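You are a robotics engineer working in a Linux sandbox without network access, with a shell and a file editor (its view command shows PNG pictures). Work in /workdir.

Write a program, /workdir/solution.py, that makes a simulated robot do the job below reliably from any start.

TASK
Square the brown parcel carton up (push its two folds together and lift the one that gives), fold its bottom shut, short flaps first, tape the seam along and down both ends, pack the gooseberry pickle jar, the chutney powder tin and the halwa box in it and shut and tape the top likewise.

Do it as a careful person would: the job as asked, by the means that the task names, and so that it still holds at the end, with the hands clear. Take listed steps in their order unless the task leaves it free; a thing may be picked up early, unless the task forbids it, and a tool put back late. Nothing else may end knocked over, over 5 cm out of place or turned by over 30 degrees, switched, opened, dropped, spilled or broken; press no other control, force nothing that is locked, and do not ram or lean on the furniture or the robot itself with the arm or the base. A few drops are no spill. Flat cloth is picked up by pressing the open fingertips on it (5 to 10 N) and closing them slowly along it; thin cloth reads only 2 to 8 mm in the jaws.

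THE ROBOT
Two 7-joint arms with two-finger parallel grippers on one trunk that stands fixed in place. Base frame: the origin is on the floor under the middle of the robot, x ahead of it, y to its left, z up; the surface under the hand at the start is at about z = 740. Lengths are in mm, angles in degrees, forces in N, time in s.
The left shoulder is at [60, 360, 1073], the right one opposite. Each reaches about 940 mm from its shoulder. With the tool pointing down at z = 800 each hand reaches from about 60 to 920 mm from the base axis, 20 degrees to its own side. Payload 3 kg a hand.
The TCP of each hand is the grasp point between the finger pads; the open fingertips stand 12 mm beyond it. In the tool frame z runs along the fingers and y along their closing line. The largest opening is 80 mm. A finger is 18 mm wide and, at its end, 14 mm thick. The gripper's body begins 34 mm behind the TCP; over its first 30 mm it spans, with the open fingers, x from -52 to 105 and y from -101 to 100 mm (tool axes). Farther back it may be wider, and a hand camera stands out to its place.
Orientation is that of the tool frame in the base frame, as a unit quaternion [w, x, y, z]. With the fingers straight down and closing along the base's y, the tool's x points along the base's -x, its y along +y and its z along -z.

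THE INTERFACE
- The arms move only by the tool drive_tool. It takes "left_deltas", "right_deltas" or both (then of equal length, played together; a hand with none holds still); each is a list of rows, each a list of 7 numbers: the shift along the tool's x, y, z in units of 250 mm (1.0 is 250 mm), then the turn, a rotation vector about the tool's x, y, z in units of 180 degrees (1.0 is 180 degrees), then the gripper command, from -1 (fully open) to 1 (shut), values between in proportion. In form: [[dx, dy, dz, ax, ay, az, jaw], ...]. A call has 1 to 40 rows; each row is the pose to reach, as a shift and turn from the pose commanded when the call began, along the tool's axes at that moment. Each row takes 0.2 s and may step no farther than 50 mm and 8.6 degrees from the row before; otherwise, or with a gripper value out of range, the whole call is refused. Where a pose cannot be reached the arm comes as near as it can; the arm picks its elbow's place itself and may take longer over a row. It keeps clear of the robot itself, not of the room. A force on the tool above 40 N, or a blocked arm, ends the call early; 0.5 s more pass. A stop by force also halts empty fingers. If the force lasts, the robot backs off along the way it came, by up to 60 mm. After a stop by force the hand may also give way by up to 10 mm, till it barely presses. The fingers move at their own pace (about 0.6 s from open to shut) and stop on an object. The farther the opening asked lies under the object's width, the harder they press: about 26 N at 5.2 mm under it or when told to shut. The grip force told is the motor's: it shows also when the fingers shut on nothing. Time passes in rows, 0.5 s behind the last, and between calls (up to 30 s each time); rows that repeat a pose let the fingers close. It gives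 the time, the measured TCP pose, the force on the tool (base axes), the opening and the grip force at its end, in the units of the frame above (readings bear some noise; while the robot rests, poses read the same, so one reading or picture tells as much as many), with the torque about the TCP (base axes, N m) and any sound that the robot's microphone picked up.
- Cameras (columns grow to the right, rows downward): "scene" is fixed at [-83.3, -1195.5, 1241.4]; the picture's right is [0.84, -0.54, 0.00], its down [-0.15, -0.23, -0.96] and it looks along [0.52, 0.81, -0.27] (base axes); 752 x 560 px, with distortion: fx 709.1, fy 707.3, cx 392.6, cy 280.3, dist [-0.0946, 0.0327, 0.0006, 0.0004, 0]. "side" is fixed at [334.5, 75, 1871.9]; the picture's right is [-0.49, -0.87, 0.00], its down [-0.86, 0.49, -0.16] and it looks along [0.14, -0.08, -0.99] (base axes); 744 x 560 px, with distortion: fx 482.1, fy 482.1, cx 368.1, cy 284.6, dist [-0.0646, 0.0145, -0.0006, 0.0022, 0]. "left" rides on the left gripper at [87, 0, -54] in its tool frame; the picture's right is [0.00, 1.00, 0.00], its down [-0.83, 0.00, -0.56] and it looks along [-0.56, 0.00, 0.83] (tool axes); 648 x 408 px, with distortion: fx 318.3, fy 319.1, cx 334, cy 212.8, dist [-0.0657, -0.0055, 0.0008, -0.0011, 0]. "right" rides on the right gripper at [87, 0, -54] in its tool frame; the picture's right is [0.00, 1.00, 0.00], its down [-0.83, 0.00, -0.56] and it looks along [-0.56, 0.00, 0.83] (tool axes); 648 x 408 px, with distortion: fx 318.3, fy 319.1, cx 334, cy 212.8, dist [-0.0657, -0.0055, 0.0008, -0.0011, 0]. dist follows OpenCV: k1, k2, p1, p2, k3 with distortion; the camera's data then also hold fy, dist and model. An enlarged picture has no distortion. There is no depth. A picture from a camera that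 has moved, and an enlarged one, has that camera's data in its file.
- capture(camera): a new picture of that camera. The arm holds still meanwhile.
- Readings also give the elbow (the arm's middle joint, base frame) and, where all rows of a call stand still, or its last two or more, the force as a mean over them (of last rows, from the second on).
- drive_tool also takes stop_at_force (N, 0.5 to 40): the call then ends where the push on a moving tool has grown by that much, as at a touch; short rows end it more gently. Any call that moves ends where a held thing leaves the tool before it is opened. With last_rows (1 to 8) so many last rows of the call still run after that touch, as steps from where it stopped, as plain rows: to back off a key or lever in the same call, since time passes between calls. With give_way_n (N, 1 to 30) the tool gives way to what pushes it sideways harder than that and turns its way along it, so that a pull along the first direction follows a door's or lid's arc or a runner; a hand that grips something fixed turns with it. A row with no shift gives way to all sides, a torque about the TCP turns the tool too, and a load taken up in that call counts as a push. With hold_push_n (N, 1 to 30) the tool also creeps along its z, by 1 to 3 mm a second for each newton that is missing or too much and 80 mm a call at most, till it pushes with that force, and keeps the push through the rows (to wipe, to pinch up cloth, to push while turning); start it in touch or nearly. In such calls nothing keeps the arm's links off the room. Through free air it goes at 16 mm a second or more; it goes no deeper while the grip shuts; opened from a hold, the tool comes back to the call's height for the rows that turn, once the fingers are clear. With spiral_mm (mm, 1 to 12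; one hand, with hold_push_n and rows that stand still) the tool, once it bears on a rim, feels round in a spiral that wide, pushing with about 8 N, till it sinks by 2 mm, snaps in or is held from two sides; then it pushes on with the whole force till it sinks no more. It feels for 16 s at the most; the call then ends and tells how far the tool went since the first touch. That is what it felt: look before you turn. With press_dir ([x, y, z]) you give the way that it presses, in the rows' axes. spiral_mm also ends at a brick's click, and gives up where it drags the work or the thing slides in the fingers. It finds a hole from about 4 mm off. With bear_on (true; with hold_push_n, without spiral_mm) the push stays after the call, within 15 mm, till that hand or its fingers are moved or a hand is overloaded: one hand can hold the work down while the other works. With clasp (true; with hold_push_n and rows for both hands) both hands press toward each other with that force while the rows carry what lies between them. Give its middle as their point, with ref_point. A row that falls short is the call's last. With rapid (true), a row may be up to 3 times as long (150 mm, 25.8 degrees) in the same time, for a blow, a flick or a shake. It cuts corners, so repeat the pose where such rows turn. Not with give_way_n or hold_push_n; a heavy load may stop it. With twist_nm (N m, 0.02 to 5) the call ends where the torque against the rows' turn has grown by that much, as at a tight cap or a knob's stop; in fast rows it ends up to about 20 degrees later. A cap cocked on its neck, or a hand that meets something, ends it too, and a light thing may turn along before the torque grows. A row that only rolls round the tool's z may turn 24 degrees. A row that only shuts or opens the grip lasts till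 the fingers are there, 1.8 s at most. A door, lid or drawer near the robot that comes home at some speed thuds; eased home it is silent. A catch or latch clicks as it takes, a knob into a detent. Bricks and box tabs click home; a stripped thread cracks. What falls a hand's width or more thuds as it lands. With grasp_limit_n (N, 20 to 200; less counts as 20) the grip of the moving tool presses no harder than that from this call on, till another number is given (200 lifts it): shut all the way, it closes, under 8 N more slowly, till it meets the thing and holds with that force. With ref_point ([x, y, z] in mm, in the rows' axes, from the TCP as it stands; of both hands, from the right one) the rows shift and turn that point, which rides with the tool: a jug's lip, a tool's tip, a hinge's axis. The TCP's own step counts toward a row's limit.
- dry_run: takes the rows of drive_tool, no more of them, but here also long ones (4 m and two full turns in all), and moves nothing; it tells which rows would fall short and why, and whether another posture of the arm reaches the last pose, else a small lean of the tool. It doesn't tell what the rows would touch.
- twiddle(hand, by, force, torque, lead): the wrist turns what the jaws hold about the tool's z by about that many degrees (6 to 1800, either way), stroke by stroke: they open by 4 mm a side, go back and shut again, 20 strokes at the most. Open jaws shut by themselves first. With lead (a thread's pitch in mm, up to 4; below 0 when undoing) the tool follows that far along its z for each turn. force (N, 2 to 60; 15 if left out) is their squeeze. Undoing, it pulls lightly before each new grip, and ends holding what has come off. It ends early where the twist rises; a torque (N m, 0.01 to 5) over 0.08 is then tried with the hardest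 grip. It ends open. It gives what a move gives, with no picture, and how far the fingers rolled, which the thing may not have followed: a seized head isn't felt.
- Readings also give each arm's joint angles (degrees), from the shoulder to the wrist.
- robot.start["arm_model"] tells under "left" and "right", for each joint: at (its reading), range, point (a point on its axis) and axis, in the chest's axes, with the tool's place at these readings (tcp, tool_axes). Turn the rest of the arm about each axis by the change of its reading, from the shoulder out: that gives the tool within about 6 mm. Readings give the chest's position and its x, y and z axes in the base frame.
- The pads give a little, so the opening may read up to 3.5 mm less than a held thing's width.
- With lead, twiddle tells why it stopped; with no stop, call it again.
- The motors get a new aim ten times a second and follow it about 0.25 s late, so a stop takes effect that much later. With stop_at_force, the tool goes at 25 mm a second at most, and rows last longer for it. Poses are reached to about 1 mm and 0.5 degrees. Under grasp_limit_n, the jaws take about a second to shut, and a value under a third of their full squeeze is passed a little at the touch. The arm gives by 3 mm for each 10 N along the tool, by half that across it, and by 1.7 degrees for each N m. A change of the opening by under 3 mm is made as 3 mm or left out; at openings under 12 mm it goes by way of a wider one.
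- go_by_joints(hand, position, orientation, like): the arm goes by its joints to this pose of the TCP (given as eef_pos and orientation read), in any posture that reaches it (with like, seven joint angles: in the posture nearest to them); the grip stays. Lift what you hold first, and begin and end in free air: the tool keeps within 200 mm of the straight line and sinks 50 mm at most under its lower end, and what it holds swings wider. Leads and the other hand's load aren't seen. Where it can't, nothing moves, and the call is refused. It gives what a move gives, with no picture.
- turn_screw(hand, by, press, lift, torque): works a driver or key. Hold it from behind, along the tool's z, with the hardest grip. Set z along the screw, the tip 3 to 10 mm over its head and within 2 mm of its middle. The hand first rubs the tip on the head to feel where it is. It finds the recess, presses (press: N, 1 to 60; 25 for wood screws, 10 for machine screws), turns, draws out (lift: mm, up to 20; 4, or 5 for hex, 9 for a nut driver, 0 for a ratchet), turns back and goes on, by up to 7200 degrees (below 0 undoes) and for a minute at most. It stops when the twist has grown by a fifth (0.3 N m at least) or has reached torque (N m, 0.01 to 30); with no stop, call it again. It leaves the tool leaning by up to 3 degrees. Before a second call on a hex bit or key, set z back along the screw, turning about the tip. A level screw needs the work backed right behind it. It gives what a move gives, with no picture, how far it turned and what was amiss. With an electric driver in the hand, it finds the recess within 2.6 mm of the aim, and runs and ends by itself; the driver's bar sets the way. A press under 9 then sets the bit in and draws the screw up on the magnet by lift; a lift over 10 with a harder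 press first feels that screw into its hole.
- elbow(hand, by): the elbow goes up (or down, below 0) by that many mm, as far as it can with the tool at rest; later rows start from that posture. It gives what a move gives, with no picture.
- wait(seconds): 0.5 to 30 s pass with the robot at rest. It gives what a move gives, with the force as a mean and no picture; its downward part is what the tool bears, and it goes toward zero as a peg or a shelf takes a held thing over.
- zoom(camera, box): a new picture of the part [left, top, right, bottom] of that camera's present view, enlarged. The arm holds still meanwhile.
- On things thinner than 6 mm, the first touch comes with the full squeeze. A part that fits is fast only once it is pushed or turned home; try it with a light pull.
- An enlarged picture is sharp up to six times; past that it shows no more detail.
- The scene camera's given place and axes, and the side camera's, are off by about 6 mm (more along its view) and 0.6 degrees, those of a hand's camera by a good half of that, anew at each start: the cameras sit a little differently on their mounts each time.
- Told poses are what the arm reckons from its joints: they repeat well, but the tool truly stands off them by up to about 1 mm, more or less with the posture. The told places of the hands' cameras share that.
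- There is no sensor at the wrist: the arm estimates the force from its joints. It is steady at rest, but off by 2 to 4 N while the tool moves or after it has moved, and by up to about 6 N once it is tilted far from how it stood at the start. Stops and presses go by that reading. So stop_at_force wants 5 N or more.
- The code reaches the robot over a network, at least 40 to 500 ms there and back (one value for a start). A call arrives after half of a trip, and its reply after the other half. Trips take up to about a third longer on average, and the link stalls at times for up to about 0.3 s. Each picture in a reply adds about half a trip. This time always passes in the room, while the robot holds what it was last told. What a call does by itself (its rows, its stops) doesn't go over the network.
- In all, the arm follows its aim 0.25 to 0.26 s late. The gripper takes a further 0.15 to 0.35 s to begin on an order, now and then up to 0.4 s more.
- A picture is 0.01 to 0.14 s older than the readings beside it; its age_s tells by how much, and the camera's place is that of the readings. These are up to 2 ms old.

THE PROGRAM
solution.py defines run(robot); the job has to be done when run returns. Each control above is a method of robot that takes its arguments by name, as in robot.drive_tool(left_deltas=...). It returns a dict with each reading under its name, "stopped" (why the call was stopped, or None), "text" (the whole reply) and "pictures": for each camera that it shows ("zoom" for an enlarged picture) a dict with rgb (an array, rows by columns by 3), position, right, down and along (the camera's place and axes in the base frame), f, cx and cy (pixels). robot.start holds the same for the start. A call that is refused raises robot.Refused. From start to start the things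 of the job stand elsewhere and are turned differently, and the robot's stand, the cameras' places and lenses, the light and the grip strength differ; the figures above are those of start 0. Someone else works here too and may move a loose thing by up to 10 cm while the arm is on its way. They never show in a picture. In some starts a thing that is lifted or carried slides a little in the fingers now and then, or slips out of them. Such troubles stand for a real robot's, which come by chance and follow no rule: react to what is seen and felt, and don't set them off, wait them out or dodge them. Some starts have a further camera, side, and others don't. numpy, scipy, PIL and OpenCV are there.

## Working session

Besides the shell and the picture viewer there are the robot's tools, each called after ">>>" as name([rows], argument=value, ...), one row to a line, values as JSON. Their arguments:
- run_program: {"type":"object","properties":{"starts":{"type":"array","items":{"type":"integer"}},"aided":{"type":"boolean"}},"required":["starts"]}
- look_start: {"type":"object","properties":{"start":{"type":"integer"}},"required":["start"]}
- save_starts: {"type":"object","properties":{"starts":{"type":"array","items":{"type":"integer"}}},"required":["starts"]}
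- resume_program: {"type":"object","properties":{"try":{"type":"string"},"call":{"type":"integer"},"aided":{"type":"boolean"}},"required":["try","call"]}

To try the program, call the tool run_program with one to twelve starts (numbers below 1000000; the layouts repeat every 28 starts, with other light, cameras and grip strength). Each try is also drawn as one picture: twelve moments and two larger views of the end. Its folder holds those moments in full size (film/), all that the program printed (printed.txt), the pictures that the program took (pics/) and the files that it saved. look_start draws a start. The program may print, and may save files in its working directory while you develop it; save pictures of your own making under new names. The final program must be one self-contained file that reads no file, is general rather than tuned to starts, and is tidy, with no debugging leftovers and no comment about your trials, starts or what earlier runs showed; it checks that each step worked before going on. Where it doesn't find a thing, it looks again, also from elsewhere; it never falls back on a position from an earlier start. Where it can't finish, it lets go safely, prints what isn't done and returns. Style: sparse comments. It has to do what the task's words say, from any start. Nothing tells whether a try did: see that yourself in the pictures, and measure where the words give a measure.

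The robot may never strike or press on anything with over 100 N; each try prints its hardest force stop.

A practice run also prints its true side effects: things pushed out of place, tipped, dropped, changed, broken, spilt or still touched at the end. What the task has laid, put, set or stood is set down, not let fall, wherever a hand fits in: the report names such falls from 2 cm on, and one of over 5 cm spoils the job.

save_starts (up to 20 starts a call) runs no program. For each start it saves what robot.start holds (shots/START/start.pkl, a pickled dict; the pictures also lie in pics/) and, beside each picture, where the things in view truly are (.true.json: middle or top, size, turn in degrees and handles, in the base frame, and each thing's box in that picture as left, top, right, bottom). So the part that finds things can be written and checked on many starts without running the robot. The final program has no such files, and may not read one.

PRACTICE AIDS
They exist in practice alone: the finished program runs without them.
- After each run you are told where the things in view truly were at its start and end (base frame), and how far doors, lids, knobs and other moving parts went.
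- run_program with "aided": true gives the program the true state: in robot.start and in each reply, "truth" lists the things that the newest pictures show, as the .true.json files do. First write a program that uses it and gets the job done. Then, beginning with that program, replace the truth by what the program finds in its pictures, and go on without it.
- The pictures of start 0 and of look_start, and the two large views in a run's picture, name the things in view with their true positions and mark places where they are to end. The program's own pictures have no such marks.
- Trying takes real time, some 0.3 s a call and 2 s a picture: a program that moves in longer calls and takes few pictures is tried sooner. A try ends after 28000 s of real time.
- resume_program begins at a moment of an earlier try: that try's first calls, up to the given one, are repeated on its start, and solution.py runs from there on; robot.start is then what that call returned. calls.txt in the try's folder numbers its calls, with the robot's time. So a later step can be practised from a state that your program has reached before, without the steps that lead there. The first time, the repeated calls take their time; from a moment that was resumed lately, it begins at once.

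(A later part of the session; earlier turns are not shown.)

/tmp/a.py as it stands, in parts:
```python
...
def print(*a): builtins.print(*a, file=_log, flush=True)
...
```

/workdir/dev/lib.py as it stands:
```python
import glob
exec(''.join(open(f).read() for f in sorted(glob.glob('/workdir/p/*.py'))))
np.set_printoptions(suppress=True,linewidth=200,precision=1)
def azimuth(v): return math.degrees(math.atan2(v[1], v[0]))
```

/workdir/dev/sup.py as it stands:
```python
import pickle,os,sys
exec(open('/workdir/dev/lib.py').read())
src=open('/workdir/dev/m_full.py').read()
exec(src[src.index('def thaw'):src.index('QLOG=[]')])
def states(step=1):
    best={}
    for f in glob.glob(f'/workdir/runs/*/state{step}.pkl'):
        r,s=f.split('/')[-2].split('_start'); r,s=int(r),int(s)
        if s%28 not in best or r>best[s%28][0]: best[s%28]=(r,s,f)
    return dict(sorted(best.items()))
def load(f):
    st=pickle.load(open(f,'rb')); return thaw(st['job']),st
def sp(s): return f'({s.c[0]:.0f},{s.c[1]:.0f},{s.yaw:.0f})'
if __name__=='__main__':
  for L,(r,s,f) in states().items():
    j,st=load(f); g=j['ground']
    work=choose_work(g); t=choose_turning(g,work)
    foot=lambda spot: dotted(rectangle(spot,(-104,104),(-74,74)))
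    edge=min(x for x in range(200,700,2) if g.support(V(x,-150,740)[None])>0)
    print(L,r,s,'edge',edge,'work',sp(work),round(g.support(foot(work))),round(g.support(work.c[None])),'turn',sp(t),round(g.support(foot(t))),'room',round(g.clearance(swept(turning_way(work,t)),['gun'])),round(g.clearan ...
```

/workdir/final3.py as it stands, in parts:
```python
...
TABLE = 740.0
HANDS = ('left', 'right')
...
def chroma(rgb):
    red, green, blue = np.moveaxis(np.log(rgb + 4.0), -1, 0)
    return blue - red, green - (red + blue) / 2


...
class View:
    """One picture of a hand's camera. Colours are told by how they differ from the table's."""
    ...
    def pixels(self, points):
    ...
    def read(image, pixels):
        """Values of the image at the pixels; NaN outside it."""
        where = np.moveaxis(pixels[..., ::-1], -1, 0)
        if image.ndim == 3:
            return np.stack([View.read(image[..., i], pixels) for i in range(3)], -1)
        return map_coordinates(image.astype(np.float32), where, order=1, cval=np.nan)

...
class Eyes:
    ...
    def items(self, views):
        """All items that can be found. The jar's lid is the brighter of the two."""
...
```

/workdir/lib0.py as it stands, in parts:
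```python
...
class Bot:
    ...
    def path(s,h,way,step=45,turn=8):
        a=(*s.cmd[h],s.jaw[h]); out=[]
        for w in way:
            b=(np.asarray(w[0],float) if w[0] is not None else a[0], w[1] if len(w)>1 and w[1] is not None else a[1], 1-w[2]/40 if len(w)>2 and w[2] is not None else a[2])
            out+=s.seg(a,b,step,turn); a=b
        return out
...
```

View /tmp/a.png

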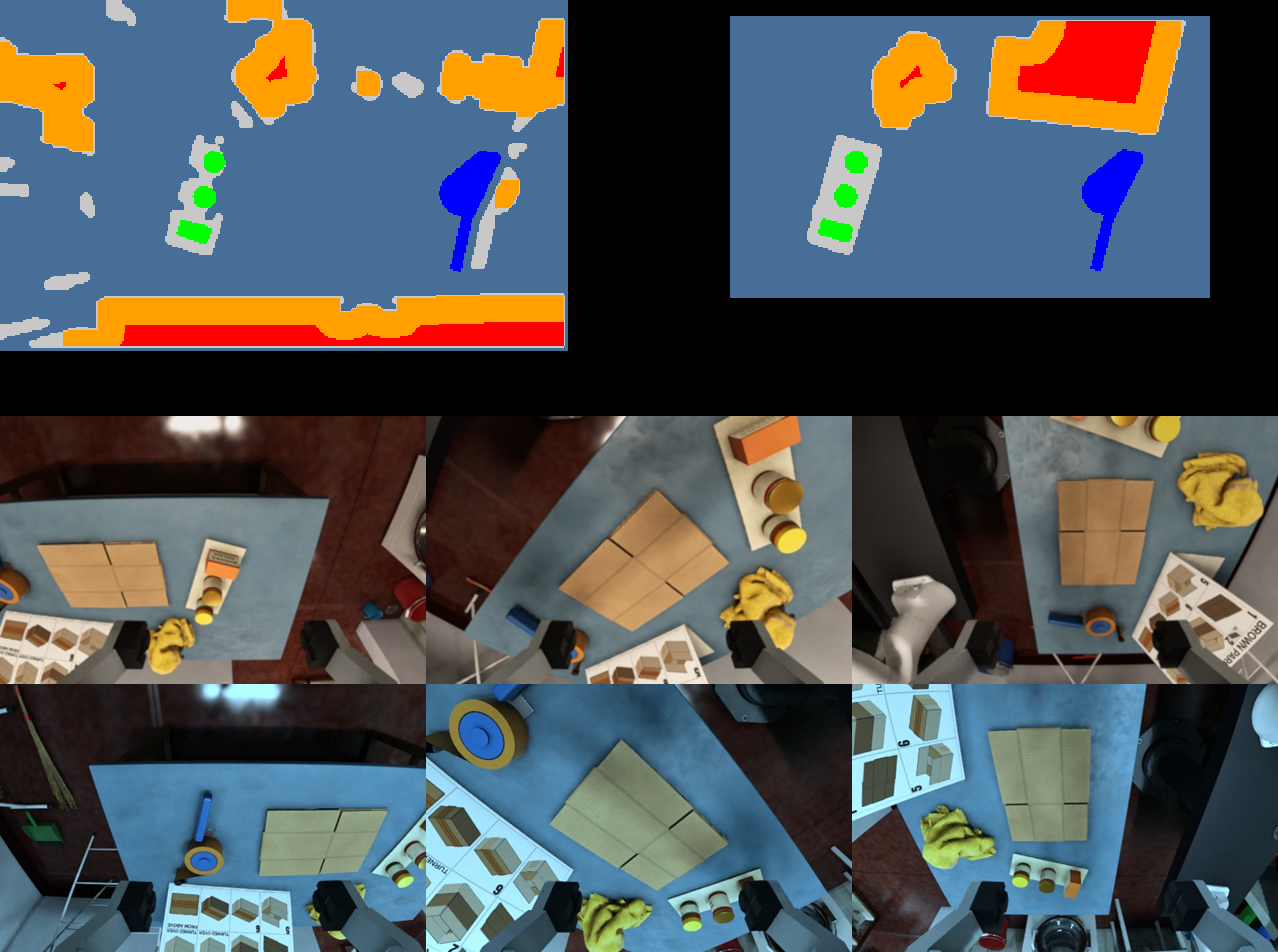

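```bash
cd /workdir; cat > dev/cast.py <<'EOF'
exec(open('/workdir/dev/sup.py').read().split("if __name__")[0])
import json
from PIL import Image
def pic(f):
    p=json.load(open(f[:-4]+'.json')); p['rgb']=np.array(Image.open(f).convert('RGB')); return p
def runs():
    best={}
    for d in glob.glob('/workdir/runs/*_start*'):
        r,s=d.split('/')[-1].split('_start')
        if not r.isdigit(): continue
        r,s=int(r),int(s); n=len(glob.glob(d+'/pics/*.png'))
        if r>=97 and n>30 and os.path.exists(d+'/pics/003_left.png') and n>best.get(s,(0,))[0]: best[s]=(n,d)
    return {s:d for s,(n,d) in sorted(best.items())}
if __name__=='__main__':
  pts=np.array([(x,y,TABLE) for x in range(500,801,10) for y in range(-600,301,10)],float)
  rows=[]
  for s,d in runs().items():
    for h in HANDS:
        fs=sorted(glob.glob(d+f'/pics/*_{h}.png'))[1:]; T=[];O=[]
        for f in fs[:1]+fs[1::4]:
            p=pic(f); v=View(h,p,np.zeros(6)); sm=cv2.GaussianBlur(v.rgb,(0,0),0.8)
            c=v.read(sm,v.pixels(pts)); c=c[np.isfinite(c).all(1)]
            if len(c)<300: continue
            cool,green=chroma(c); hist=np.histogram(cool,np.arange(-0.2,1.4,0.04))[0]; m=-0.18+0.04*np.convolve(hist,np.ones(5),'same').argmax(); k=abs(cool-m)<0.15
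            T.append((np.median(cool[k]),np.median(green[k]),k.mean(),np.median(c[k].mean(1))))
            cool,green=chroma(sm); t=(cool>0.1)&(cool<0.6)&(green>0.02)&(sm.mean(-1)>50)
            O.append((np.median(cool[t]),np.median(green[t])) if t.mean()>0.02 else (0.27,0.06))
        T,O=np.array(T),np.array(O); rows.append((s,h[0],*T[0],T[:,0].min(),T[:,0].max(),T[:,1].min(),T[:,1].max(),*(O[0]-T[0,:2])))
  rows.sort(key=lambda r:r[2]); print(len(rows))
  f=lambda r:print(r[0],r[1],' '.join(f'{x:.2f}' for x in r[2:]))
  for r in rows[:6]+rows[len(rows)//2:len(rows)//2+3]+rows[-8:]: f(r)
  print('by green'); rows.sort(key=lambda r:r[3])
  for r in rows[:5]+rows[-4:]: f(r)
  print('least share',sorted(round(r[4],2) for r in rows)[:5],'light',sorted(round(r[5]) for r in rows)[:5],sorted(round(r[5]) for r in rows)[-5:])
EOF
export OMP_NUM_THREADS=1; time python3 dev/cast.py; grep -l "MOVED \(chut\|goos\|halwa\)" runs/1[01]*/log.txt | while read f; do awk -v f=$f '/^== /{s=$2} /MOVED (chut|goos|halwa)/ && s<11 {print f, s, $0}' $f; done | cut -c1-150 | head -20
```

```text
134
99 r 0.09 0.07 0.58 116.11 0.08 0.10 0.07 0.07 0.03 0.01
159 r 0.11 0.06 0.59 162.71 0.08 0.11 0.06 0.06 0.01 0.00
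68 r 0.11 0.06 0.52 137.89 0.09 0.13 0.06 0.07 0.03 0.01
166 l 0.12 0.04 0.51 127.76 0.10 0.14 0.03 0.04 0.00 0.00
165 l 0.13 0.06 0.49 164.57 0.10 0.13 0.05 0.06 0.00 -0.00
130 r 0.13 0.05 0.55 128.09 0.10 0.13 0.04 0.05 0.01 0.00
136 r 0.24 0.04 0.49 115.46 0.23 0.25 0.04 0.05 0.01 0.00
77 l 0.25 0.04 0.52 121.59 0.21 0.26 0.03 0.04 -0.01 -0.00
161 r 0.25 0.06 0.60 133.10 0.23 0.25 0.06 0.06 -0.00 -0.00
111 r 0.36 0.05 0.61 125.53 0.34 0.36 0.05 0.05 0.00 -0.00
106 l 0.36 0.04 0.52 155.52 0.35 0.38 0.04 0.04 -0.02 -0.00
95 l 0.37 0.05 0.49 130.89 0.36 0.38 0.04 0.05 -0.01 -0.00
95 r 0.38 0.05 0.55 131.72 0.36 0.38 0.04 0.05 -0.00 -0.00
128 l 0.38 0.04 0.57 152.86 0.37 0.39 0.04 0.05 -0.01 -0.00
80 l 0.38 0.07 0.45 141.93 0.37 0.39 0.07 0.08 -0.01 -0.00
98 l 0.39 0.07 0.65 152.23 0.38 0.39 0.06 0.07 -0.01 -0.00
147 r 0.79 0.14 0.46 122.56 0.77 0.79 0.14 0.15 -0.34 -0.04
by green
106 r 0.24 0.01 0.56 142.26 0.22 0.25 0.01 0.02 0.04 0.01
114 l 0.35 0.03 0.49 154.48 0.34 0.35 0.02 0.03 -0.00 -0.00
135 r 0.30 0.03 0.59 144.67 0.29 0.30 0.03 0.03 0.01 0.00
122 r 0.28 0.03 0.45 149.35 0.26 0.28 0.03 0.03 0.01 0.00
114 r 0.33 0.03 0.45 142.83 0.30 0.34 0.03 0.03 0.01 0.00
129 r 0.20 0.09 0.49 126.61 0.18 0.20 0.08 0.09 0.00 0.00
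132 l 0.33 0.09 0.45 127.12 0.31 0.34 0.09 0.09 -0.01 -0.00
62 r 0.29 0.09 0.62 125.34 0.28 0.30 0.09 0.10 0.00 0.00
147 r 0.79 0.14 0.46 122.56 0.77 0.79 0.14 0.15 -0.34 -0.04
least share [np.float64(0.39), np.float64(0.4), np.float64(0.43), np.float64(0.44), np.float64(0.44)] light [95, 109, 112, 112, 113] [166, 168, 173, 175, 178]
runs/103_start57/log.txt 10    #186 MOVED halwa box by[-133. -318.   -1.] to[ 465. -132.  777.] [747.0, 807.0]
runs/103_start58/log.txt 10    #177 MOVED halwa box by[-202. -358.   -1.] to[ 526. -171.  777.] [747.0, 807.0]
runs/103_start62/log.txt 10    #214 MOVED halwa box by[  56. -213.   -1.] to[ 500. -160.  777.] [747.0, 807.0]
runs/103_start68/log.txt 7    #174 MOVED chutney po by[-2. 10.  0.] to[561.  57. 783.] [748.0, 818.0]
runs/103_start68/log.txt 10    #211 MOVED halwa box by[ -37. -286.   -1.] to[ 469. -169.  777.] [747.0, 807.0]
runs/103_start77/log.txt 10    #159 MOVED halwa box by[  58. -445.   -1.] to[ 510. -104.  777.] [747.0, 807.0]
runs/103_start80/log.txt 10    #177 MOVED halwa box by[  -9. -221.   -2.] to[ 557. -128.  776.] [744.0, 808.0]
runs/105_start100/log.txt 10    #182 MOVED halwa box by[-211. -236.   -1.] to[ 489. -125.  777.] [747.0, 807.0]
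runs/105_start101/log.txt 10    #190 MOVED halwa box by[ -27. -279.   -1.] to[ 519. -149.  777.] [747.0, 807.0]
runs/105_start92/log.txt 10    #160 MOVED halwa box by[-185. -367.   -1.] to[532. -89. 777.] [747.0, 807.0]
runs/105_start93/log.txt 10    #181 MOVED halwa box by[  36. -319.   -1.] to[ 530. -129.  777.] [747.0, 807.0]
runs/105_start94/log.txt 10    #174 MOVED halwa box by[-239. -279.   -1.] to[ 529. -119.  777.] [747.0, 807.0]
runs/105_start95/log.txt 10    #181 MOVED halwa box by[-208. -219.   -1.] to[526. -63. 777.] [747.0, 807.0]
runs/105_start98/log.txt 10    #180 MOVED halwa box by[ -63. -264.   -1.] to[ 540. -167.  777.] [747.0, 807.0]
runs/105_start99/log.txt 10    #164 MOVED halwa box by[   8. -397.   -1.] to[526. -66. 777.] [747.0, 807.0]
runs/106_start101/log.txt 10    #186 MOVED halwa box by[ -29. -277.   12.] to[ 517. -148.  790.] [760.0, 820.0]
runs/106_start101/log.txt 10    #191 MOVED halwa box by[  0.   1. -13.] to[ 517. -147.  777.] [747.0, 807.0]
runs/107_start101/log.txt 10    #170 MOVED halwa box by[ -29. -275.   -1.] to[ 517. -145.  777.] [747.0, 807.0]
runs/107_start102/log.txt 10    #168 MOVED halwa box by[-213. -257.   -1.] to[ 487. -116.  777.] [747.0, 807.0]
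runs/107_start103/log.txt 10    #169 MOVED halwa box by[-183. -484.   -1.] to[ 590. -108.  777.] [747.0, 807.0]
real	0m45.755s
user	0m34.810s
sys	0m4.256s
```

```bash
cd /workdir && ls && wc -l p/* && cat p/40_eyes.py
```

```text
cl.py
dev
exp1.py
exp2.py
exp3.py
final1.py
final2.py
final3.py
fl.py
fp.py
gun.py
kin.py
kt.py
kt10.py
kt2.py
kt3.py
kt4.py
kt5.py
kt6.py
kt7.py
kt8.py
kt9.py
last.sh
lay.py
lib0.py
lib1.py
log.txt
mont.py
off.py
p
p_bak2
p_bak3
p_bak4
p_bak5
p_bak6
p_bak7
p_ok1
pics
pk.py
runs
shots
solution.py
sq.py
start0
t1.py
view
   113 p/00_base.py
    94 p/10_arm.py
    65 p/15_ground.py
   287 p/20_rig.py
    96 p/30_poses.py
   297 p/35_ways.py
    98 p/38_models.py
   410 p/40_eyes.py
   110 p/45_layout.py
   419 p/50_job.py
  1989 total


# ---------------------------------------------------------------- vision

def chroma(rgb):
    red, green, blue = np.moveaxis(np.log(rgb + 4.0), -1, 0)
    return blue - red, green - (red + blue) / 2


def opened(mask, size):
    return cv2.morphologyEx(mask.astype(np.uint8), cv2.MORPH_OPEN, np.ones((size, size), np.uint8)) > 0


class View:
    """One picture of a hand's camera. Colours are told by how they differ from the table's."""

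    def __init__(self, hand, picture, mount):
        self.hand, self.rgb = hand, picture['rgb'].astype(np.float32)
        self.told = np.array(picture['position'], float), np.column_stack([picture[k] for k in ('right', 'down', 'along')])
        self.lens = np.array([[picture['f'], 0, picture['cx']], [0, picture.get('fy', picture['f']), picture['cy']], [0, 0, 1]])
        self.distortion = np.array(picture.get('dist', np.zeros(5)), float)
        self.remount(mount)
        smooth = cv2.GaussianBlur(self.rgb, (0, 0), 0.8)
        cool, green = chroma(smooth)
        light = smooth.mean(-1)
        table = (cool > 0.1) & (cool < 0.6) & (green > 0.02) & (light > 50)
        if table.mean() > 0.02:
            cool, green = cool - np.median(cool[table]), green - np.median(green[table])
        else:
            cool, green = cool - 0.27, green - 0.06
        warm = (cool < -0.6) & (light > 22)
        self.masks = {'table': (cool > -0.16) & (cool < 0.3) & (green > -0.05) & (green < 0.1) & (light > 25),
                      'blue': (cool > 0.4) & (light > 25), 'card': warm & (green > -0.1) & (green < 0.26),
                      'orange': warm & (cool < -1.1) & (abs(green) < 0.2), 'yellow': warm & (green > 0.22),
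                      'red': (cool / 2 + green < -1.05) & (light > 15), 'warm': warm}

    def remount(self, mount):
        """Correct the told place of the camera by a shift and a turn in its own axes."""
        self.origin = self.told[0] + self.told[1] @ mount[:3]
        self.axes = self.told[1] @ cv2.Rodrigues(np.radians(mount[3:]))[0]

    def pixels(self, points):
        local = (points - self.origin) @ self.axes
        depth = np.maximum(local[..., 2], 1e-3)
        x, y = np.clip(local[..., 0] / depth, -1.4, 1.4), np.clip(local[..., 1] / depth, -1.4, 1.4)
        (k1, k2, p1, p2), r = self.distortion[:4], x * x + y * y
        gain = 1 + k1 * r + k2 * r * r
        x, y = x * gain + 2 * p1 * x * y + p2 * (r + 2 * x * x), y * gain + p1 * (r + 2 * y * y) + 2 * p2 * x * y
        return np.stack([x * self.lens[0, 0] + self.lens[0, 2], y * self.lens[1, 1] + self.lens[1, 2]], -1)

    def sights(self, pixels):
        """Directions of the pixels in the camera's axes."""
        if not len(pixels):
            return np.empty((0, 3))
        flat = cv2.undistortPoints(np.array(pixels, float)[:, None], self.lens, self.distortion)[:, 0]
        sights = np.column_stack([flat, np.ones(len(flat))])
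        return sights / np.linalg.norm(sights, axis=1, keepdims=True)

    @staticmethod
    def read(image, pixels):
        """Values of the image at the pixels; NaN outside it."""
        where = np.moveaxis(pixels[..., ::-1], -1, 0)
        if image.ndim == 3:
            return np.stack([View.read(image[..., i], pixels) for i in range(3)], -1)
        return map_coordinates(image.astype(np.float32), where, order=1, cval=np.nan)

    def share(self, colour, points):
        return self.read(self.masks[colour], self.pixels(points))

    def card_edge(self):
        """Pixels, to a fraction, where card borders on the table."""
        card, table = (self.masks[colour].astype(np.float32) for colour in ('card', 'table'))
        field = cv2.GaussianBlur(card - table, (0, 0), 1.5)
        inner = field > 0
        rows, columns = np.nonzero(inner & (cv2.erode(inner.astype(np.uint8), np.eye(3, dtype=np.uint8) | 1) == 0))
        pixels = np.column_stack([columns, rows]).astype(float)
        inward = np.column_stack([g[rows, columns] for g in np.gradient(field)[::-1]])
        inward /= np.linalg.norm(inward, axis=1, keepdims=True) + 1e-9
        keep = (self.read(card, pixels + 2 * inward) > 0.9) & (self.read(table, pixels - 4 * inward) > 0.9)
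        pixels, inward, offsets = pixels[keep], inward[keep], np.arange(-4, 2.1, 0.5)
        profile = self.read(self.rgb[..., 0] - self.rgb[..., 2], pixels[:, None] + offsets[:, None] * inward[:, None])
        level = np.clip((profile - profile[:, :1]) / (profile[:, -1:] - profile[:, :1] + 1e-6), 0, 1)
        return pixels + (offsets[-1] + 0.25 - 0.5 * level.sum(1))[:, None] * inward

    def evidence(self):
        """Sights of the card's edges and of the bare table."""
        rows, columns = np.nonzero(cv2.erode(self.masks['table'].astype(np.uint8), np.ones((5, 5), np.uint8))[::7, ::7])
        return self.sights(self.card_edge()[::2]), self.sights(7 * np.column_stack([columns, rows]))


def miss_distance(origin, rays, panels):
    """By how much each ray passes the nearest panel; negative where it meets one."""
    middles, axes, halves = panels
    along = np.einsum('rk,pak->rpa', rays, axes)
    start = np.einsum('pk,pak->pa', origin - middles, axes)
    a, b = np.roll(along, 1, 2), np.roll(along, 2, 2)
    apart = abs(np.roll(start, 1, 1) * b - np.roll(start, 2, 1) * a) - np.roll(halves, 1, 1) * abs(b) - np.roll(halves, 2, 1) * abs(a)
    return (apart / (np.hypot(a, b) + 1e-9)).max(2).min(1)


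def set_out(points, places):
    """The points of a thing at each of the places (x, y, yaw)."""
    c, s = np.cos(np.radians(places[:, 2:])), np.sin(np.radians(places[:, 2:]))
    x, y, z = points[:, 0], points[:, 1], points[:, 2]
    return np.stack([places[:, :1] + c * x - s * y, places[:, 1:2] + s * x + c * y, np.broadcast_to(TABLE + z, (len(places), len(z)))], -1)


def places_about(spot, reach, step, yaws):
    offsets = np.arange(-(reach // step), reach // step + 1) * step
    return np.array([(spot.c[0] + x, spot.c[1] + y, yaw) for x in offsets for y in offsets for yaw in yaws], float)


def apart_from(spots, places):
    for spot in spots:
        places = places[np.linalg.norm(places[:, :2] - spot.c[:2], axis=1) > 40]
    return places


def likeness(views, colour, inside, outside, places):
    """How well the colour covers the points inside, and spares those outside, with the thing at each place."""
    scores = np.full((len(views), len(places)), np.nan)
    for score, view in zip(scores, views):
        middle = view.share(colour, set_out(inside[::len(inside) // 4], places))
        score[np.isfinite(middle).all(1)] = 0
        likely = np.nansum(middle, 1) > 1
        covered, spilt = (view.share(colour, set_out(points, places[likely])) for points in (inside, outside))
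        score[likely] = np.where(np.isfinite(covered).mean(1) > 0.7, np.nan_to_num(covered, nan=0.5).mean(1)
                                 - np.nan_to_num(spilt).sum(1) / max(1, len(outside)), np.nan)
    return np.nansum(scores, 0) / np.maximum(np.isfinite(scores).sum(0), min(2, len(views)) * 0.65)


def match(views, colour, rim, z, places):
    """Scores of the places for a coloured top face with this rim."""
    inside, outside = (np.vstack([rim[:, :3] + rim[:, 3:] * d for d in ds]) + UP * z for ds in ((-4, -11), (9,)))
    return likeness(views, colour, inside, outside, places)


def trace(views, rim, spot, z):
    """Fit the rim at height z to the colour edges beside it. Returns the place and the share of edges that agree."""
    state = V(*spot.c[:2], spot.yaw)

    def posed(state):
        turn = rot(UP, state[2])
        return rim[:, :3] @ turn.T + V(state[0], state[1], TABLE + z), rim[:, 3:] @ turn.T

    def misses(state):
        points, normals = posed(state)
        out = []
        for view, chosen, rays in edges:
            hits = view.origin + rays * ((points[chosen, 2] - view.origin[2]) / rays[:, 2])[:, None]
            out.append(((hits - points[chosen]) * normals[chosen]).sum(1))
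        return np.concatenate(out + [(state - first) * V(0.01, 0.01, 0.02)])

    first = state
    for reach in (8, 5, 3):
        points, normals = posed(state)
        offsets, edges = np.arange(-reach, reach + 0.1, 0.25), []
        for view in views:
            pixels = view.pixels(points[:, None] + offsets[:, None] * normals[:, None])
            change = gaussian_filter1d(view.read(view.rgb, pixels), 3, axis=1, order=1, mode='nearest')
            strength = np.linalg.norm(change, axis=2) * (1 - 0.4 * (offsets / reach) ** 2)
            facing = ((view.origin - points) * normals).sum(1) / (view.origin[2] - points[:, 2])
            chosen = np.flatnonzero(np.isfinite(strength).all(1) & (facing < 0.1))
            edges.append((view, chosen, view.sights(pixels[chosen, strength[chosen].argmax(1)]) @ view.axes.T))
        state = least_squares(misses, state, loss='cauchy', f_scale=0.8).x
    left = abs(misses(state)[:-3])
    return Spot(*state), float((left < 1.5).sum() / max(len(left), 0.4 * len(rim)))


class Eyes:
    def __init__(self, rig, ground):
        self.rig, self.ground = rig, ground
        self.mounts = {h: np.zeros(6) for h in HANDS}

    def take(self, hands=HANDS):
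        self.rig.send('wait', seconds=0.5)
        return [View(h, self.rig.robot.capture(camera=h)['pictures'][h], self.mounts[h]) for h in hands]

    @staticmethod
    def seek_carton(views, guess, reach, turn):
        """The guess, moved to where card best covers it."""
        middles, axes, halves = dataclasses.replace(guess, spot=Spot(0, 0, 0)).panels()
        inside = np.vstack([middles + (axes[:, 0] * (halves[:, :1] - 4) * a + axes[:, 1] * (halves[:, 1:2] - 4) * b)
                            for a, b in ((0, 0), (-1, -1), (-1, 1), (1, -1), (1, 1), (0, -1), (0, 1))]) - TABLE * UP
        spot = guess.spot
        for step, turn_step in ((20, 8), (6, 2)):
            places = places_about(spot, reach, step, spot.yaw + np.arange(-(turn // turn_step), turn // turn_step + 1) * turn_step)
            away = np.linalg.norm(places - V(*guess.spot.c[:2], guess.spot.yaw), axis=1)
            spot, reach, turn = Spot(*places[np.argmax(likeness(views, 'card', inside, inside[:0], places) - 5e-5 * away)]), 18, 6
        return dataclasses.replace(guess, spot=spot)

    def fit_carton(self, views, guess, calibrate=False):
        """Fit the carton's silhouette; also returns the share of it that agrees. The flat carton serves to calibrate the cameras."""
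        def carton(state):
            return dataclasses.replace(guess, spot=Spot(*state[:3]), angle=state[3], short=tuple(state[4:6]), long=tuple(state[6:8]))

        def near(state, edge, bare):
            """The sights of card edges and of bare table that pass within these distances."""
            return [[sights[miss_distance(view.origin, sights @ view.axes.T, carton(state).panels()) < reach]
                     for sights, reach in zip(view.evidence, (edge, bare))] for view in views]

        def misses(state, data):
            panels, edges, bare = carton(state).panels(), [], []
            for view, sights in zip(views, data):
                if calibrate:
                    view.remount(state[8:].reshape(2, 6)[HANDS.index(view.hand)])
                edges.append(miss_distance(view.origin, sights[0] @ view.axes.T, panels))
                bare.append(np.minimum(miss_distance(view.origin, sights[1] @ view.axes.T, panels), 0))
            return np.concatenate(edges), np.concatenate(bare)

        def refined(state, scale, data):
            def costs(state):
                miss = np.concatenate(misses(state, data))
                return np.r_[scale * np.sign(miss) * np.sqrt(np.log1p((miss / scale) ** 2)), 4 * (state - likely) / spread]

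            return least_squares(costs, state, x_scale=np.minimum(spread, 2), max_nfev=15).x

        def support(state, data):
            edges, bare = misses(state, data)
            return np.maximum(1 - (edges / 5) ** 2, -1.0 * (edges < 0)).sum() - 2 * (bare < -4).sum()

        corner, flaps = (0.3, 0.1) if calibrate else (3 if guess.shut else 15, 20 if guess.standing else 5)
        angle = 90 if guess.shut else guess.angle
        likely = np.r_[guess.spot.c[:2], guess.spot.yaw, angle, guess.short, guess.long, np.zeros(12 * calibrate)]
        spread = np.r_[100, 100, 30, corner, [flaps] * 4, np.tile([2.5, 2.5, 2.5, 0.25, 0.25, 0.25], 2 * calibrate)]
        state = refined(likely, 6, near(likely, 45, 25))
        # A flap may stand at any angle.
        for flap in range(4, 8) if guess.standing else ():
            data, trials = near(state, 75, 75), np.tile(state, (32, 1))
            trials[:, flap] = np.r_[state[flap], likely[flap], -82:93:6]
            state = max(trials, key=lambda trial: support(trial, data) - min(12, 0.4 * abs(trial[flap] - likely[flap])))
            likely[flap] = state[flap]
        state = refined(state, 1.5, near(state, 15, 15))
        edges, bare = misses(state, near(state, 12, 0))
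        if calibrate:
            self.mounts = dict(zip(HANDS, state[8:].reshape(2, 6)))
        good = (abs(edges) < 3).sum()
        return carton(state), float(good / max(len(edges) + 3 * (bare < -4).sum(), 60))

    def carton(self, views, guesses):
        """The carton as seen, starting from the guess that suits best; or None."""
        fits = []
        for seeking, guess in itertools.product((False, True), guesses):
            fits.append(self.fit_carton(views, self.seek_carton(views, guess, 140, 48) if seeking else guess))
            if fits[-1][1] > 0.87:
                break
        found, agreeing = max(fits, key=lambda fit: fit[1])
        return found if agreeing > 0.7 else None

    @staticmethod
    def taped(views, carton):
        """Whether the seam and its ends down the walls are more orange all along than the card beside them."""
        box, top = carton.spot, carton.hinge + 6
        faces = [(UP, [(s, top) for s in range(-92, 93, 8)])]
        faces += [(side * box.e, [(side * 104, top - depth) for depth in range(10, 31, 4)]) for side in (-1, 1)]
        least = []
        for normal, line in faces:
            points = np.array([[box.at(s, n, z) for n in (-14, -8, 8, 14, -50, -40, 40, 50)] for s, z in line])
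            contrast = np.zeros(len(line))
            for view in views:
                if unit(view.origin - points[0, 0]) @ normal > 0.35:
                    cool = chroma(view.read(view.rgb, view.pixels(points)))[0]
                    contrast = np.fmax(contrast, cool[:, 4:].mean(1) - cool[:, :4].mean(1))
            least.append(contrast.min())
        print('seam', np.round(least, 2))  #dev
        return min(least) > 0.2

    @staticmethod
    def gun(views, about, reach, yaws, least):
        places = places_about(about, reach, 8, yaws)
        for fallen, (rim, roll, plate) in GUN_LOOKS.items():
            blue = rim[:, :3] - 7 * rim[:, 3:]
            scores = likeness(views, 'blue', blue, plate, places) * likeness(views, 'card', roll, roll[:0], places)
            spot, agreeing = trace(views, rim, Spot(*places[scores.argmax()]), 0)
            core = set_out(blue[blue[:, 0] > -10], V(*spot.c[:2], spot.yaw)[None])[0]
            print('gun', fallen, scores.max().round(2), round(agreeing, 2), np.round([view.share('blue', core).mean() for view in views], 1))  #dev
            if scores.max() > least and agreeing > 0.6 and any(view.share('blue', core).mean() > 0.5 for view in views):
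                return Item(spot, 58, fallen)
        return None

    @staticmethod
    def gun_on_edge(views, about):
        """The spot under the roll and the dip of the nose if the gun stands on edge, propped by its handle or its nose; or None."""
        def scores(pitch, places):
            rated = likeness(views, 'blue', handle @ rot(Y, pitch).T + UP * 50, handle[:0], places)
            likely = rated > 0.3
            rated[likely] *= likeness(views, 'card', band, beside, places[likely])
            return rated * likely

        handle, found = np.array([(s, n, 40) for s in range(-176, -95, 10) for n in (-5, 5)]), []
        band, beside = (np.array([(50 * sind(a), n, 50 + 50 * cosd(a)) for a in range(-45, 46, 15) for n in across])
                        for across in ((-18, 0, 18), (-75, 75)))
        for pitch in (-21, 25):
            places = places_about(about, 320, 10, range(0, 360, 10))
            spot = Spot(*places[scores(pitch, places).argmax()])
            places = places_about(spot, 16, 2, spot.yaw + np.arange(-10, 11, 2))
            rated = scores(pitch, places)
            found.append((rated.max(), Spot(*places[rated > rated.max() - 0.05].mean(0)), pitch))
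        print('edge', [round(float(f[0]), 2) for f in found])  #dev
        score, spot, pitch = max(found, key=lambda candidate: candidate[0])
        return (spot, pitch) if score > 0.55 else None

    @staticmethod
    def hold(view, pose):
        """How the gun sits in the hand at this pose, from the outline of its handle; or None."""
        def misses(state):
            roller, axes = Hold(*state).place(pose)
            handle = (roller + axes @ V(-233.5, 33, 0))[None], axes.T[None], V(57, 5.3, 8)[None]
            return miss_distance(view.origin, rays, handle) - 6

        blue = opened(view.masks['blue'], 5).astype(np.uint8)
        rays = view.sights(np.argwhere(blue > cv2.erode(blue, None))[:, ::-1]) @ view.axes.T
        state = first = V(*dataclasses.astuple(Hold()))
        rays = rays[misses(first) < 25]
        for scale in (8, 3, 1):
            state = least_squares(lambda s: np.r_[misses(s), 0.3 * (s - first)], state, loss='cauchy', f_scale=scale).x
        print('hold', state, (abs(misses(state)) < 1.5).sum(), len(rays))  #dev
        if (abs(misses(state)) < 1.5).sum() < max(100, 0.45 * len(rays)):
            return None
        state[1] -= np.clip(state[1] - first[1], -3, 3)
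        return Hold(*state)

    @staticmethod
    def item(views, name, about, reach, others, least):
        """The upright item near the spot about, or None; others are the spots of items that are not meant."""
        kind = KINDS[name]
        places = apart_from(others, places_about(about, reach, 5, kind.yaws))
        scores = match(views, kind.colour, kind.rim, kind.height + 6, places)
        if name == HALWA and scores.max() < 0.75:  # glare bleaches its top to the colour of card
            scores = np.maximum(scores, match(views, 'card', kind.rim, kind.height + 6, places) - 0.25)
        best = np.argmax(scores - 0.15 / reach * np.linalg.norm(places[:, :2] - about.c[:2], axis=1))
        alike = (scores > scores[best] - 0.06) & (abs(places - places[best]) < V(25, 25, 1)).all(1)
        spot = trace(views, kind.rim, Spot(*places[alike].mean(0)), kind.height + 6)[0]
        beside = set_out(kind.rim[:, :3] + 6 * kind.rim[:, 3:], V(*spot.c[:2], spot.yaw)[None])[0]
        on_table = np.nan_to_num([view.share('table', beside) for view in views]).max(0).mean()
        top = kind.height + BOARD * (on_table < 0.45)
        spot, agreeing = trace(views, kind.rim, spot, top)
        print('item', name[:5], scores[best].round(2), round(agreeing, 2), on_table.round(2))  #dev
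        return Item(spot, top) if scores[best] > least and agreeing > 0.5 else None

    @staticmethod
    def fallen_box(views, about, reach):
        """The halwa box on its face, told by the stripes on either side of its label; or None."""
        stripes, label = (np.array([(s, n, 42) for s in rows for n in range(-32, 33, 8)]) for rows in ((-25, 25), (-12, 0, 12)))
        places = places_about(about, reach, 4, range(0, 180, 10))
        scores = sum(likeness(views, colour, stripes, label, places) for colour in ('orange', 'warm')) / 2
        spot, agreeing = trace(views, oblong(30, 40), Spot(*places[scores.argmax()]), 42)
        print('box', scores.max().round(2), round(agreeing, 2))  #dev
        return Item(spot, 48, True) if scores.max() > 0.62 and agreeing > 0.4 else None

    @staticmethod
    def fallen_item(views, name, about, reach, others):
        """The item on its side, or None. The jar and the tin are told by their red bands, their label and their lid."""
        def scores(places):
            bands = likeness(views, 'red', hoops(kind.bands), hoops((-12, 0)), places)
            likely = bands > 0.5 * bands.max()
            lid = likeness(views, 'yellow', hoops([kind.height / 2 - 5]), hoops([kind.height / 2 + 14]), places[likely])
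            bands[likely] *= 0.5 + 0.5 * lid
            return bands * likely

        kind = KINDS[name]
        if name == HALWA:
            return Eyes.fallen_box(views, about, reach)
        places = apart_from(others, places_about(about, reach, 4, range(0, 360, 15)))
        spot = Spot(*places[scores(places).argmax()])
        places = places_about(spot, 14, 1.4, spot.yaw + np.arange(-18, 19, 3))
        rated = scores(places)
        print('fallen', name[:5], rated.max().round(2))  #dev
        return Item(Spot(*places[rated > rated.max() - 0.06].mean(0)), 62, True) if rated.max() > (0.55 if reach < 200 else 0.4) else None

    @staticmethod
    def inside(views, name, spot):
        """Whether one of the views shows the item's top near this spot in the carton."""
        kind = KINDS[name]
        score = max(match([view], kind.colour, kind.rim, kind.height + FLOOR, places_about(spot, 20, 5, kind.yaws)).max() for view in views)
        print('inside', name[:5], score)  #dev
        return score > 0.5

    def items(self, views):
        """All items that can be found. The jar's lid is the brighter of the two."""
        found = {}
        for name in KINDS:
            item = self.item(views, name, Spot(600, 160, 0), 300, [other.spot for other in found.values()], 0.3)
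            if item:
                found[name] = item
        if JAR in found and TIN in found:
            def brightness(item):
                lid = disc(16)[:, :3] + item.spot.at(0, 0, item.top)
                return np.nanmedian([view.read(view.rgb[..., 1], view.pixels(lid)) for view in views])

            found[TIN], found[JAR] = sorted((found[JAR], found[TIN]), key=brightness)
        return found

    def map_table(self, views, carton, gun, items):
        """Enter the table's edges and whatever else stands on it in the map."""
        ground, points = self.ground, self.ground.points()
        free = opened(np.any([view.share('table', points) > 0.9 for view in views], 0), 5)
        flat = ground.fill([rectangle(carton.spot, (-112, 252), (-133, 133))])
        labels = cv2.connectedComponents((free | flat).astype(np.uint8))[1]
        free &= labels == labels[flat][0]
        ground.table = ground.distance(ground.fill([cv2.boxPoints(cv2.minAreaRect(points[free][:, :2].astype(np.float32)))]))
        ground.mark('gun', 58, gun_outlines(gun))
        for name, item in items.items():
            ground.mark(name, item.top, [KINDS[name].outline(item.spot)])
        rest = opened((ground.table < -12) & ~free & ~flat & (ground.things['gun'][1] > 25), 3)
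        tall = opened(rest & (np.min([ground.things[name][1] for name in items], 0) > 70), 9)
        ground.things['low'] = 8, ground.distance(rest) - 5
        ground.things['tall'] = 130, ground.distance(tall)
        ground.things['high'] = 270, np.maximum(ground.distance(tall), 70 - ground.distance(free))
```

```bash
cd /workdir && cp final3.py solution.py && cat dev/cast.py && cat dev/map.py && cat dev/mk.sh
```

```text
exec(open('/workdir/dev/sup.py').read().split("if __name__")[0])
import json
from PIL import Image
def pic(f):
    p=json.load(open(f[:-4]+'.json')); p['rgb']=np.array(Image.open(f).convert('RGB')); return p
def runs():
    best={}
    for d in glob.glob('/workdir/runs/*_start*'):
        r,s=d.split('/')[-1].split('_start')
        if not r.isdigit(): continue
        r,s=int(r),int(s); n=len(glob.glob(d+'/pics/*.png'))
        if r>=97 and n>30 and os.path.exists(d+'/pics/003_left.png') and n>best.get(s,(0,))[0]: best[s]=(n,d)
    return {s:d for s,(n,d) in sorted(best.items())}
if __name__=='__main__':
  pts=np.array([(x,y,TABLE) for x in range(500,801,10) for y in range(-600,301,10)],float)
  rows=[]
  for s,d in runs().items():
    for h in HANDS:
        fs=sorted(glob.glob(d+f'/pics/*_{h}.png'))[1:]; T=[];O=[]
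        for f in fs[:1]+fs[1::4]:
            p=pic(f); v=View(h,p,np.zeros(6)); sm=cv2.GaussianBlur(v.rgb,(0,0),0.8)
            c=v.read(sm,v.pixels(pts)); c=c[np.isfinite(c).all(1)]
            if len(c)<300: continue
            cool,green=chroma(c); hist=np.histogram(cool,np.arange(-0.2,1.4,0.04))[0]; m=-0.18+0.04*np.convolve(hist,np.ones(5),'same').argmax(); k=abs(cool-m)<0.15
            T.append((np.median(cool[k]),np.median(green[k]),k.mean(),np.median(c[k].mean(1))))
            cool,green=chroma(sm); t=(cool>0.1)&(cool<0.6)&(green>0.02)&(sm.mean(-1)>50)
            O.append((np.median(cool[t]),np.median(green[t])) if t.mean()>0.02 else (0.27,0.06))
        T,O=np.array(T),np.array(O); rows.append((s,h[0],*T[0],T[:,0].min(),T[:,0].max(),T[:,1].min(),T[:,1].max(),*(O[0]-T[0,:2])))
  rows.sort(key=lambda r:r[2]); print(len(rows))
  f=lambda r:print(r[0],r[1],' '.join(f'{x:.2f}' for x in r[2:]))
  for r in rows[:6]+rows[len(rows)//2:len(rows)//2+3]+rows[-8:]: f(r)
  print('by green'); rows.sort(key=lambda r:r[3])
  for r in rows[:5]+rows[-4:]: f(r)
  print('least share',sorted(round(r[4],2) for r in rows)[:5],'light',sorted(round(r[5]) for r in rows)[:5],sorted(round(r[5]) for r in rows)[-5:])
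exec(open('/workdir/dev/sup.py').read().split("if __name__")[0])
from PIL import Image
def draw(g):
    im=np.zeros((*Ground.SHAPE,3),np.uint8); im[g.table<0]=(70,110,150)
    for k,c in (('low',(200,200,200)),('tall',(255,160,0)),('high',(255,0,0)),('gun',(0,0,255)),*((n,(0,255,0)) for n in ITEMS)):
        if k in g.things: im[g.things[k][1]<=0]=c
    return im[::-1,::-1]
if __name__=='__main__':
    ims=[draw(load(f'/workdir/runs/{r}/state1.pkl')[0]['ground']) for r in sys.argv[1:]]
    top=np.hstack(ims); top=cv2.resize(top,None,fx=1.6,fy=1.6,interpolation=cv2.INTER_NEAREST)
    d='/workdir/runs/129_start147/pics/'
    ps=np.vstack([np.hstack([np.array(Image.open(d+n+'.png').convert('RGB').resize((426,268))) for n in row]) for row in [[os.path.basename(f)[:-4] for f in sorted(glob.glob(d+f'*{h}.png'))[1:4]] for h in HANDS]])
    Image.fromarray(np.vstack([top[:,:1278],ps])).save('/tmp/a.png')
#!/bin/bash
# mk.sh last [verbose] [run-folder step] [experiment]
cd /workdir; python3 dev/build.py dev/m_full.py
R=None; [ -n "$3" ] && R="'/workdir/runs/$3/state$4.pkl'" && python3 -c "import pickle;print('call',pickle.load(open($R,'rb'))['n'])"
echo "LAST,VERBOSE,RESUME=$1,${2:-0},$R" >> solution.py
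[ -n "$5" ] && cat $5 >> solution.py; python3 -c "compile(open('solution.py').read(),'s','exec')"
```

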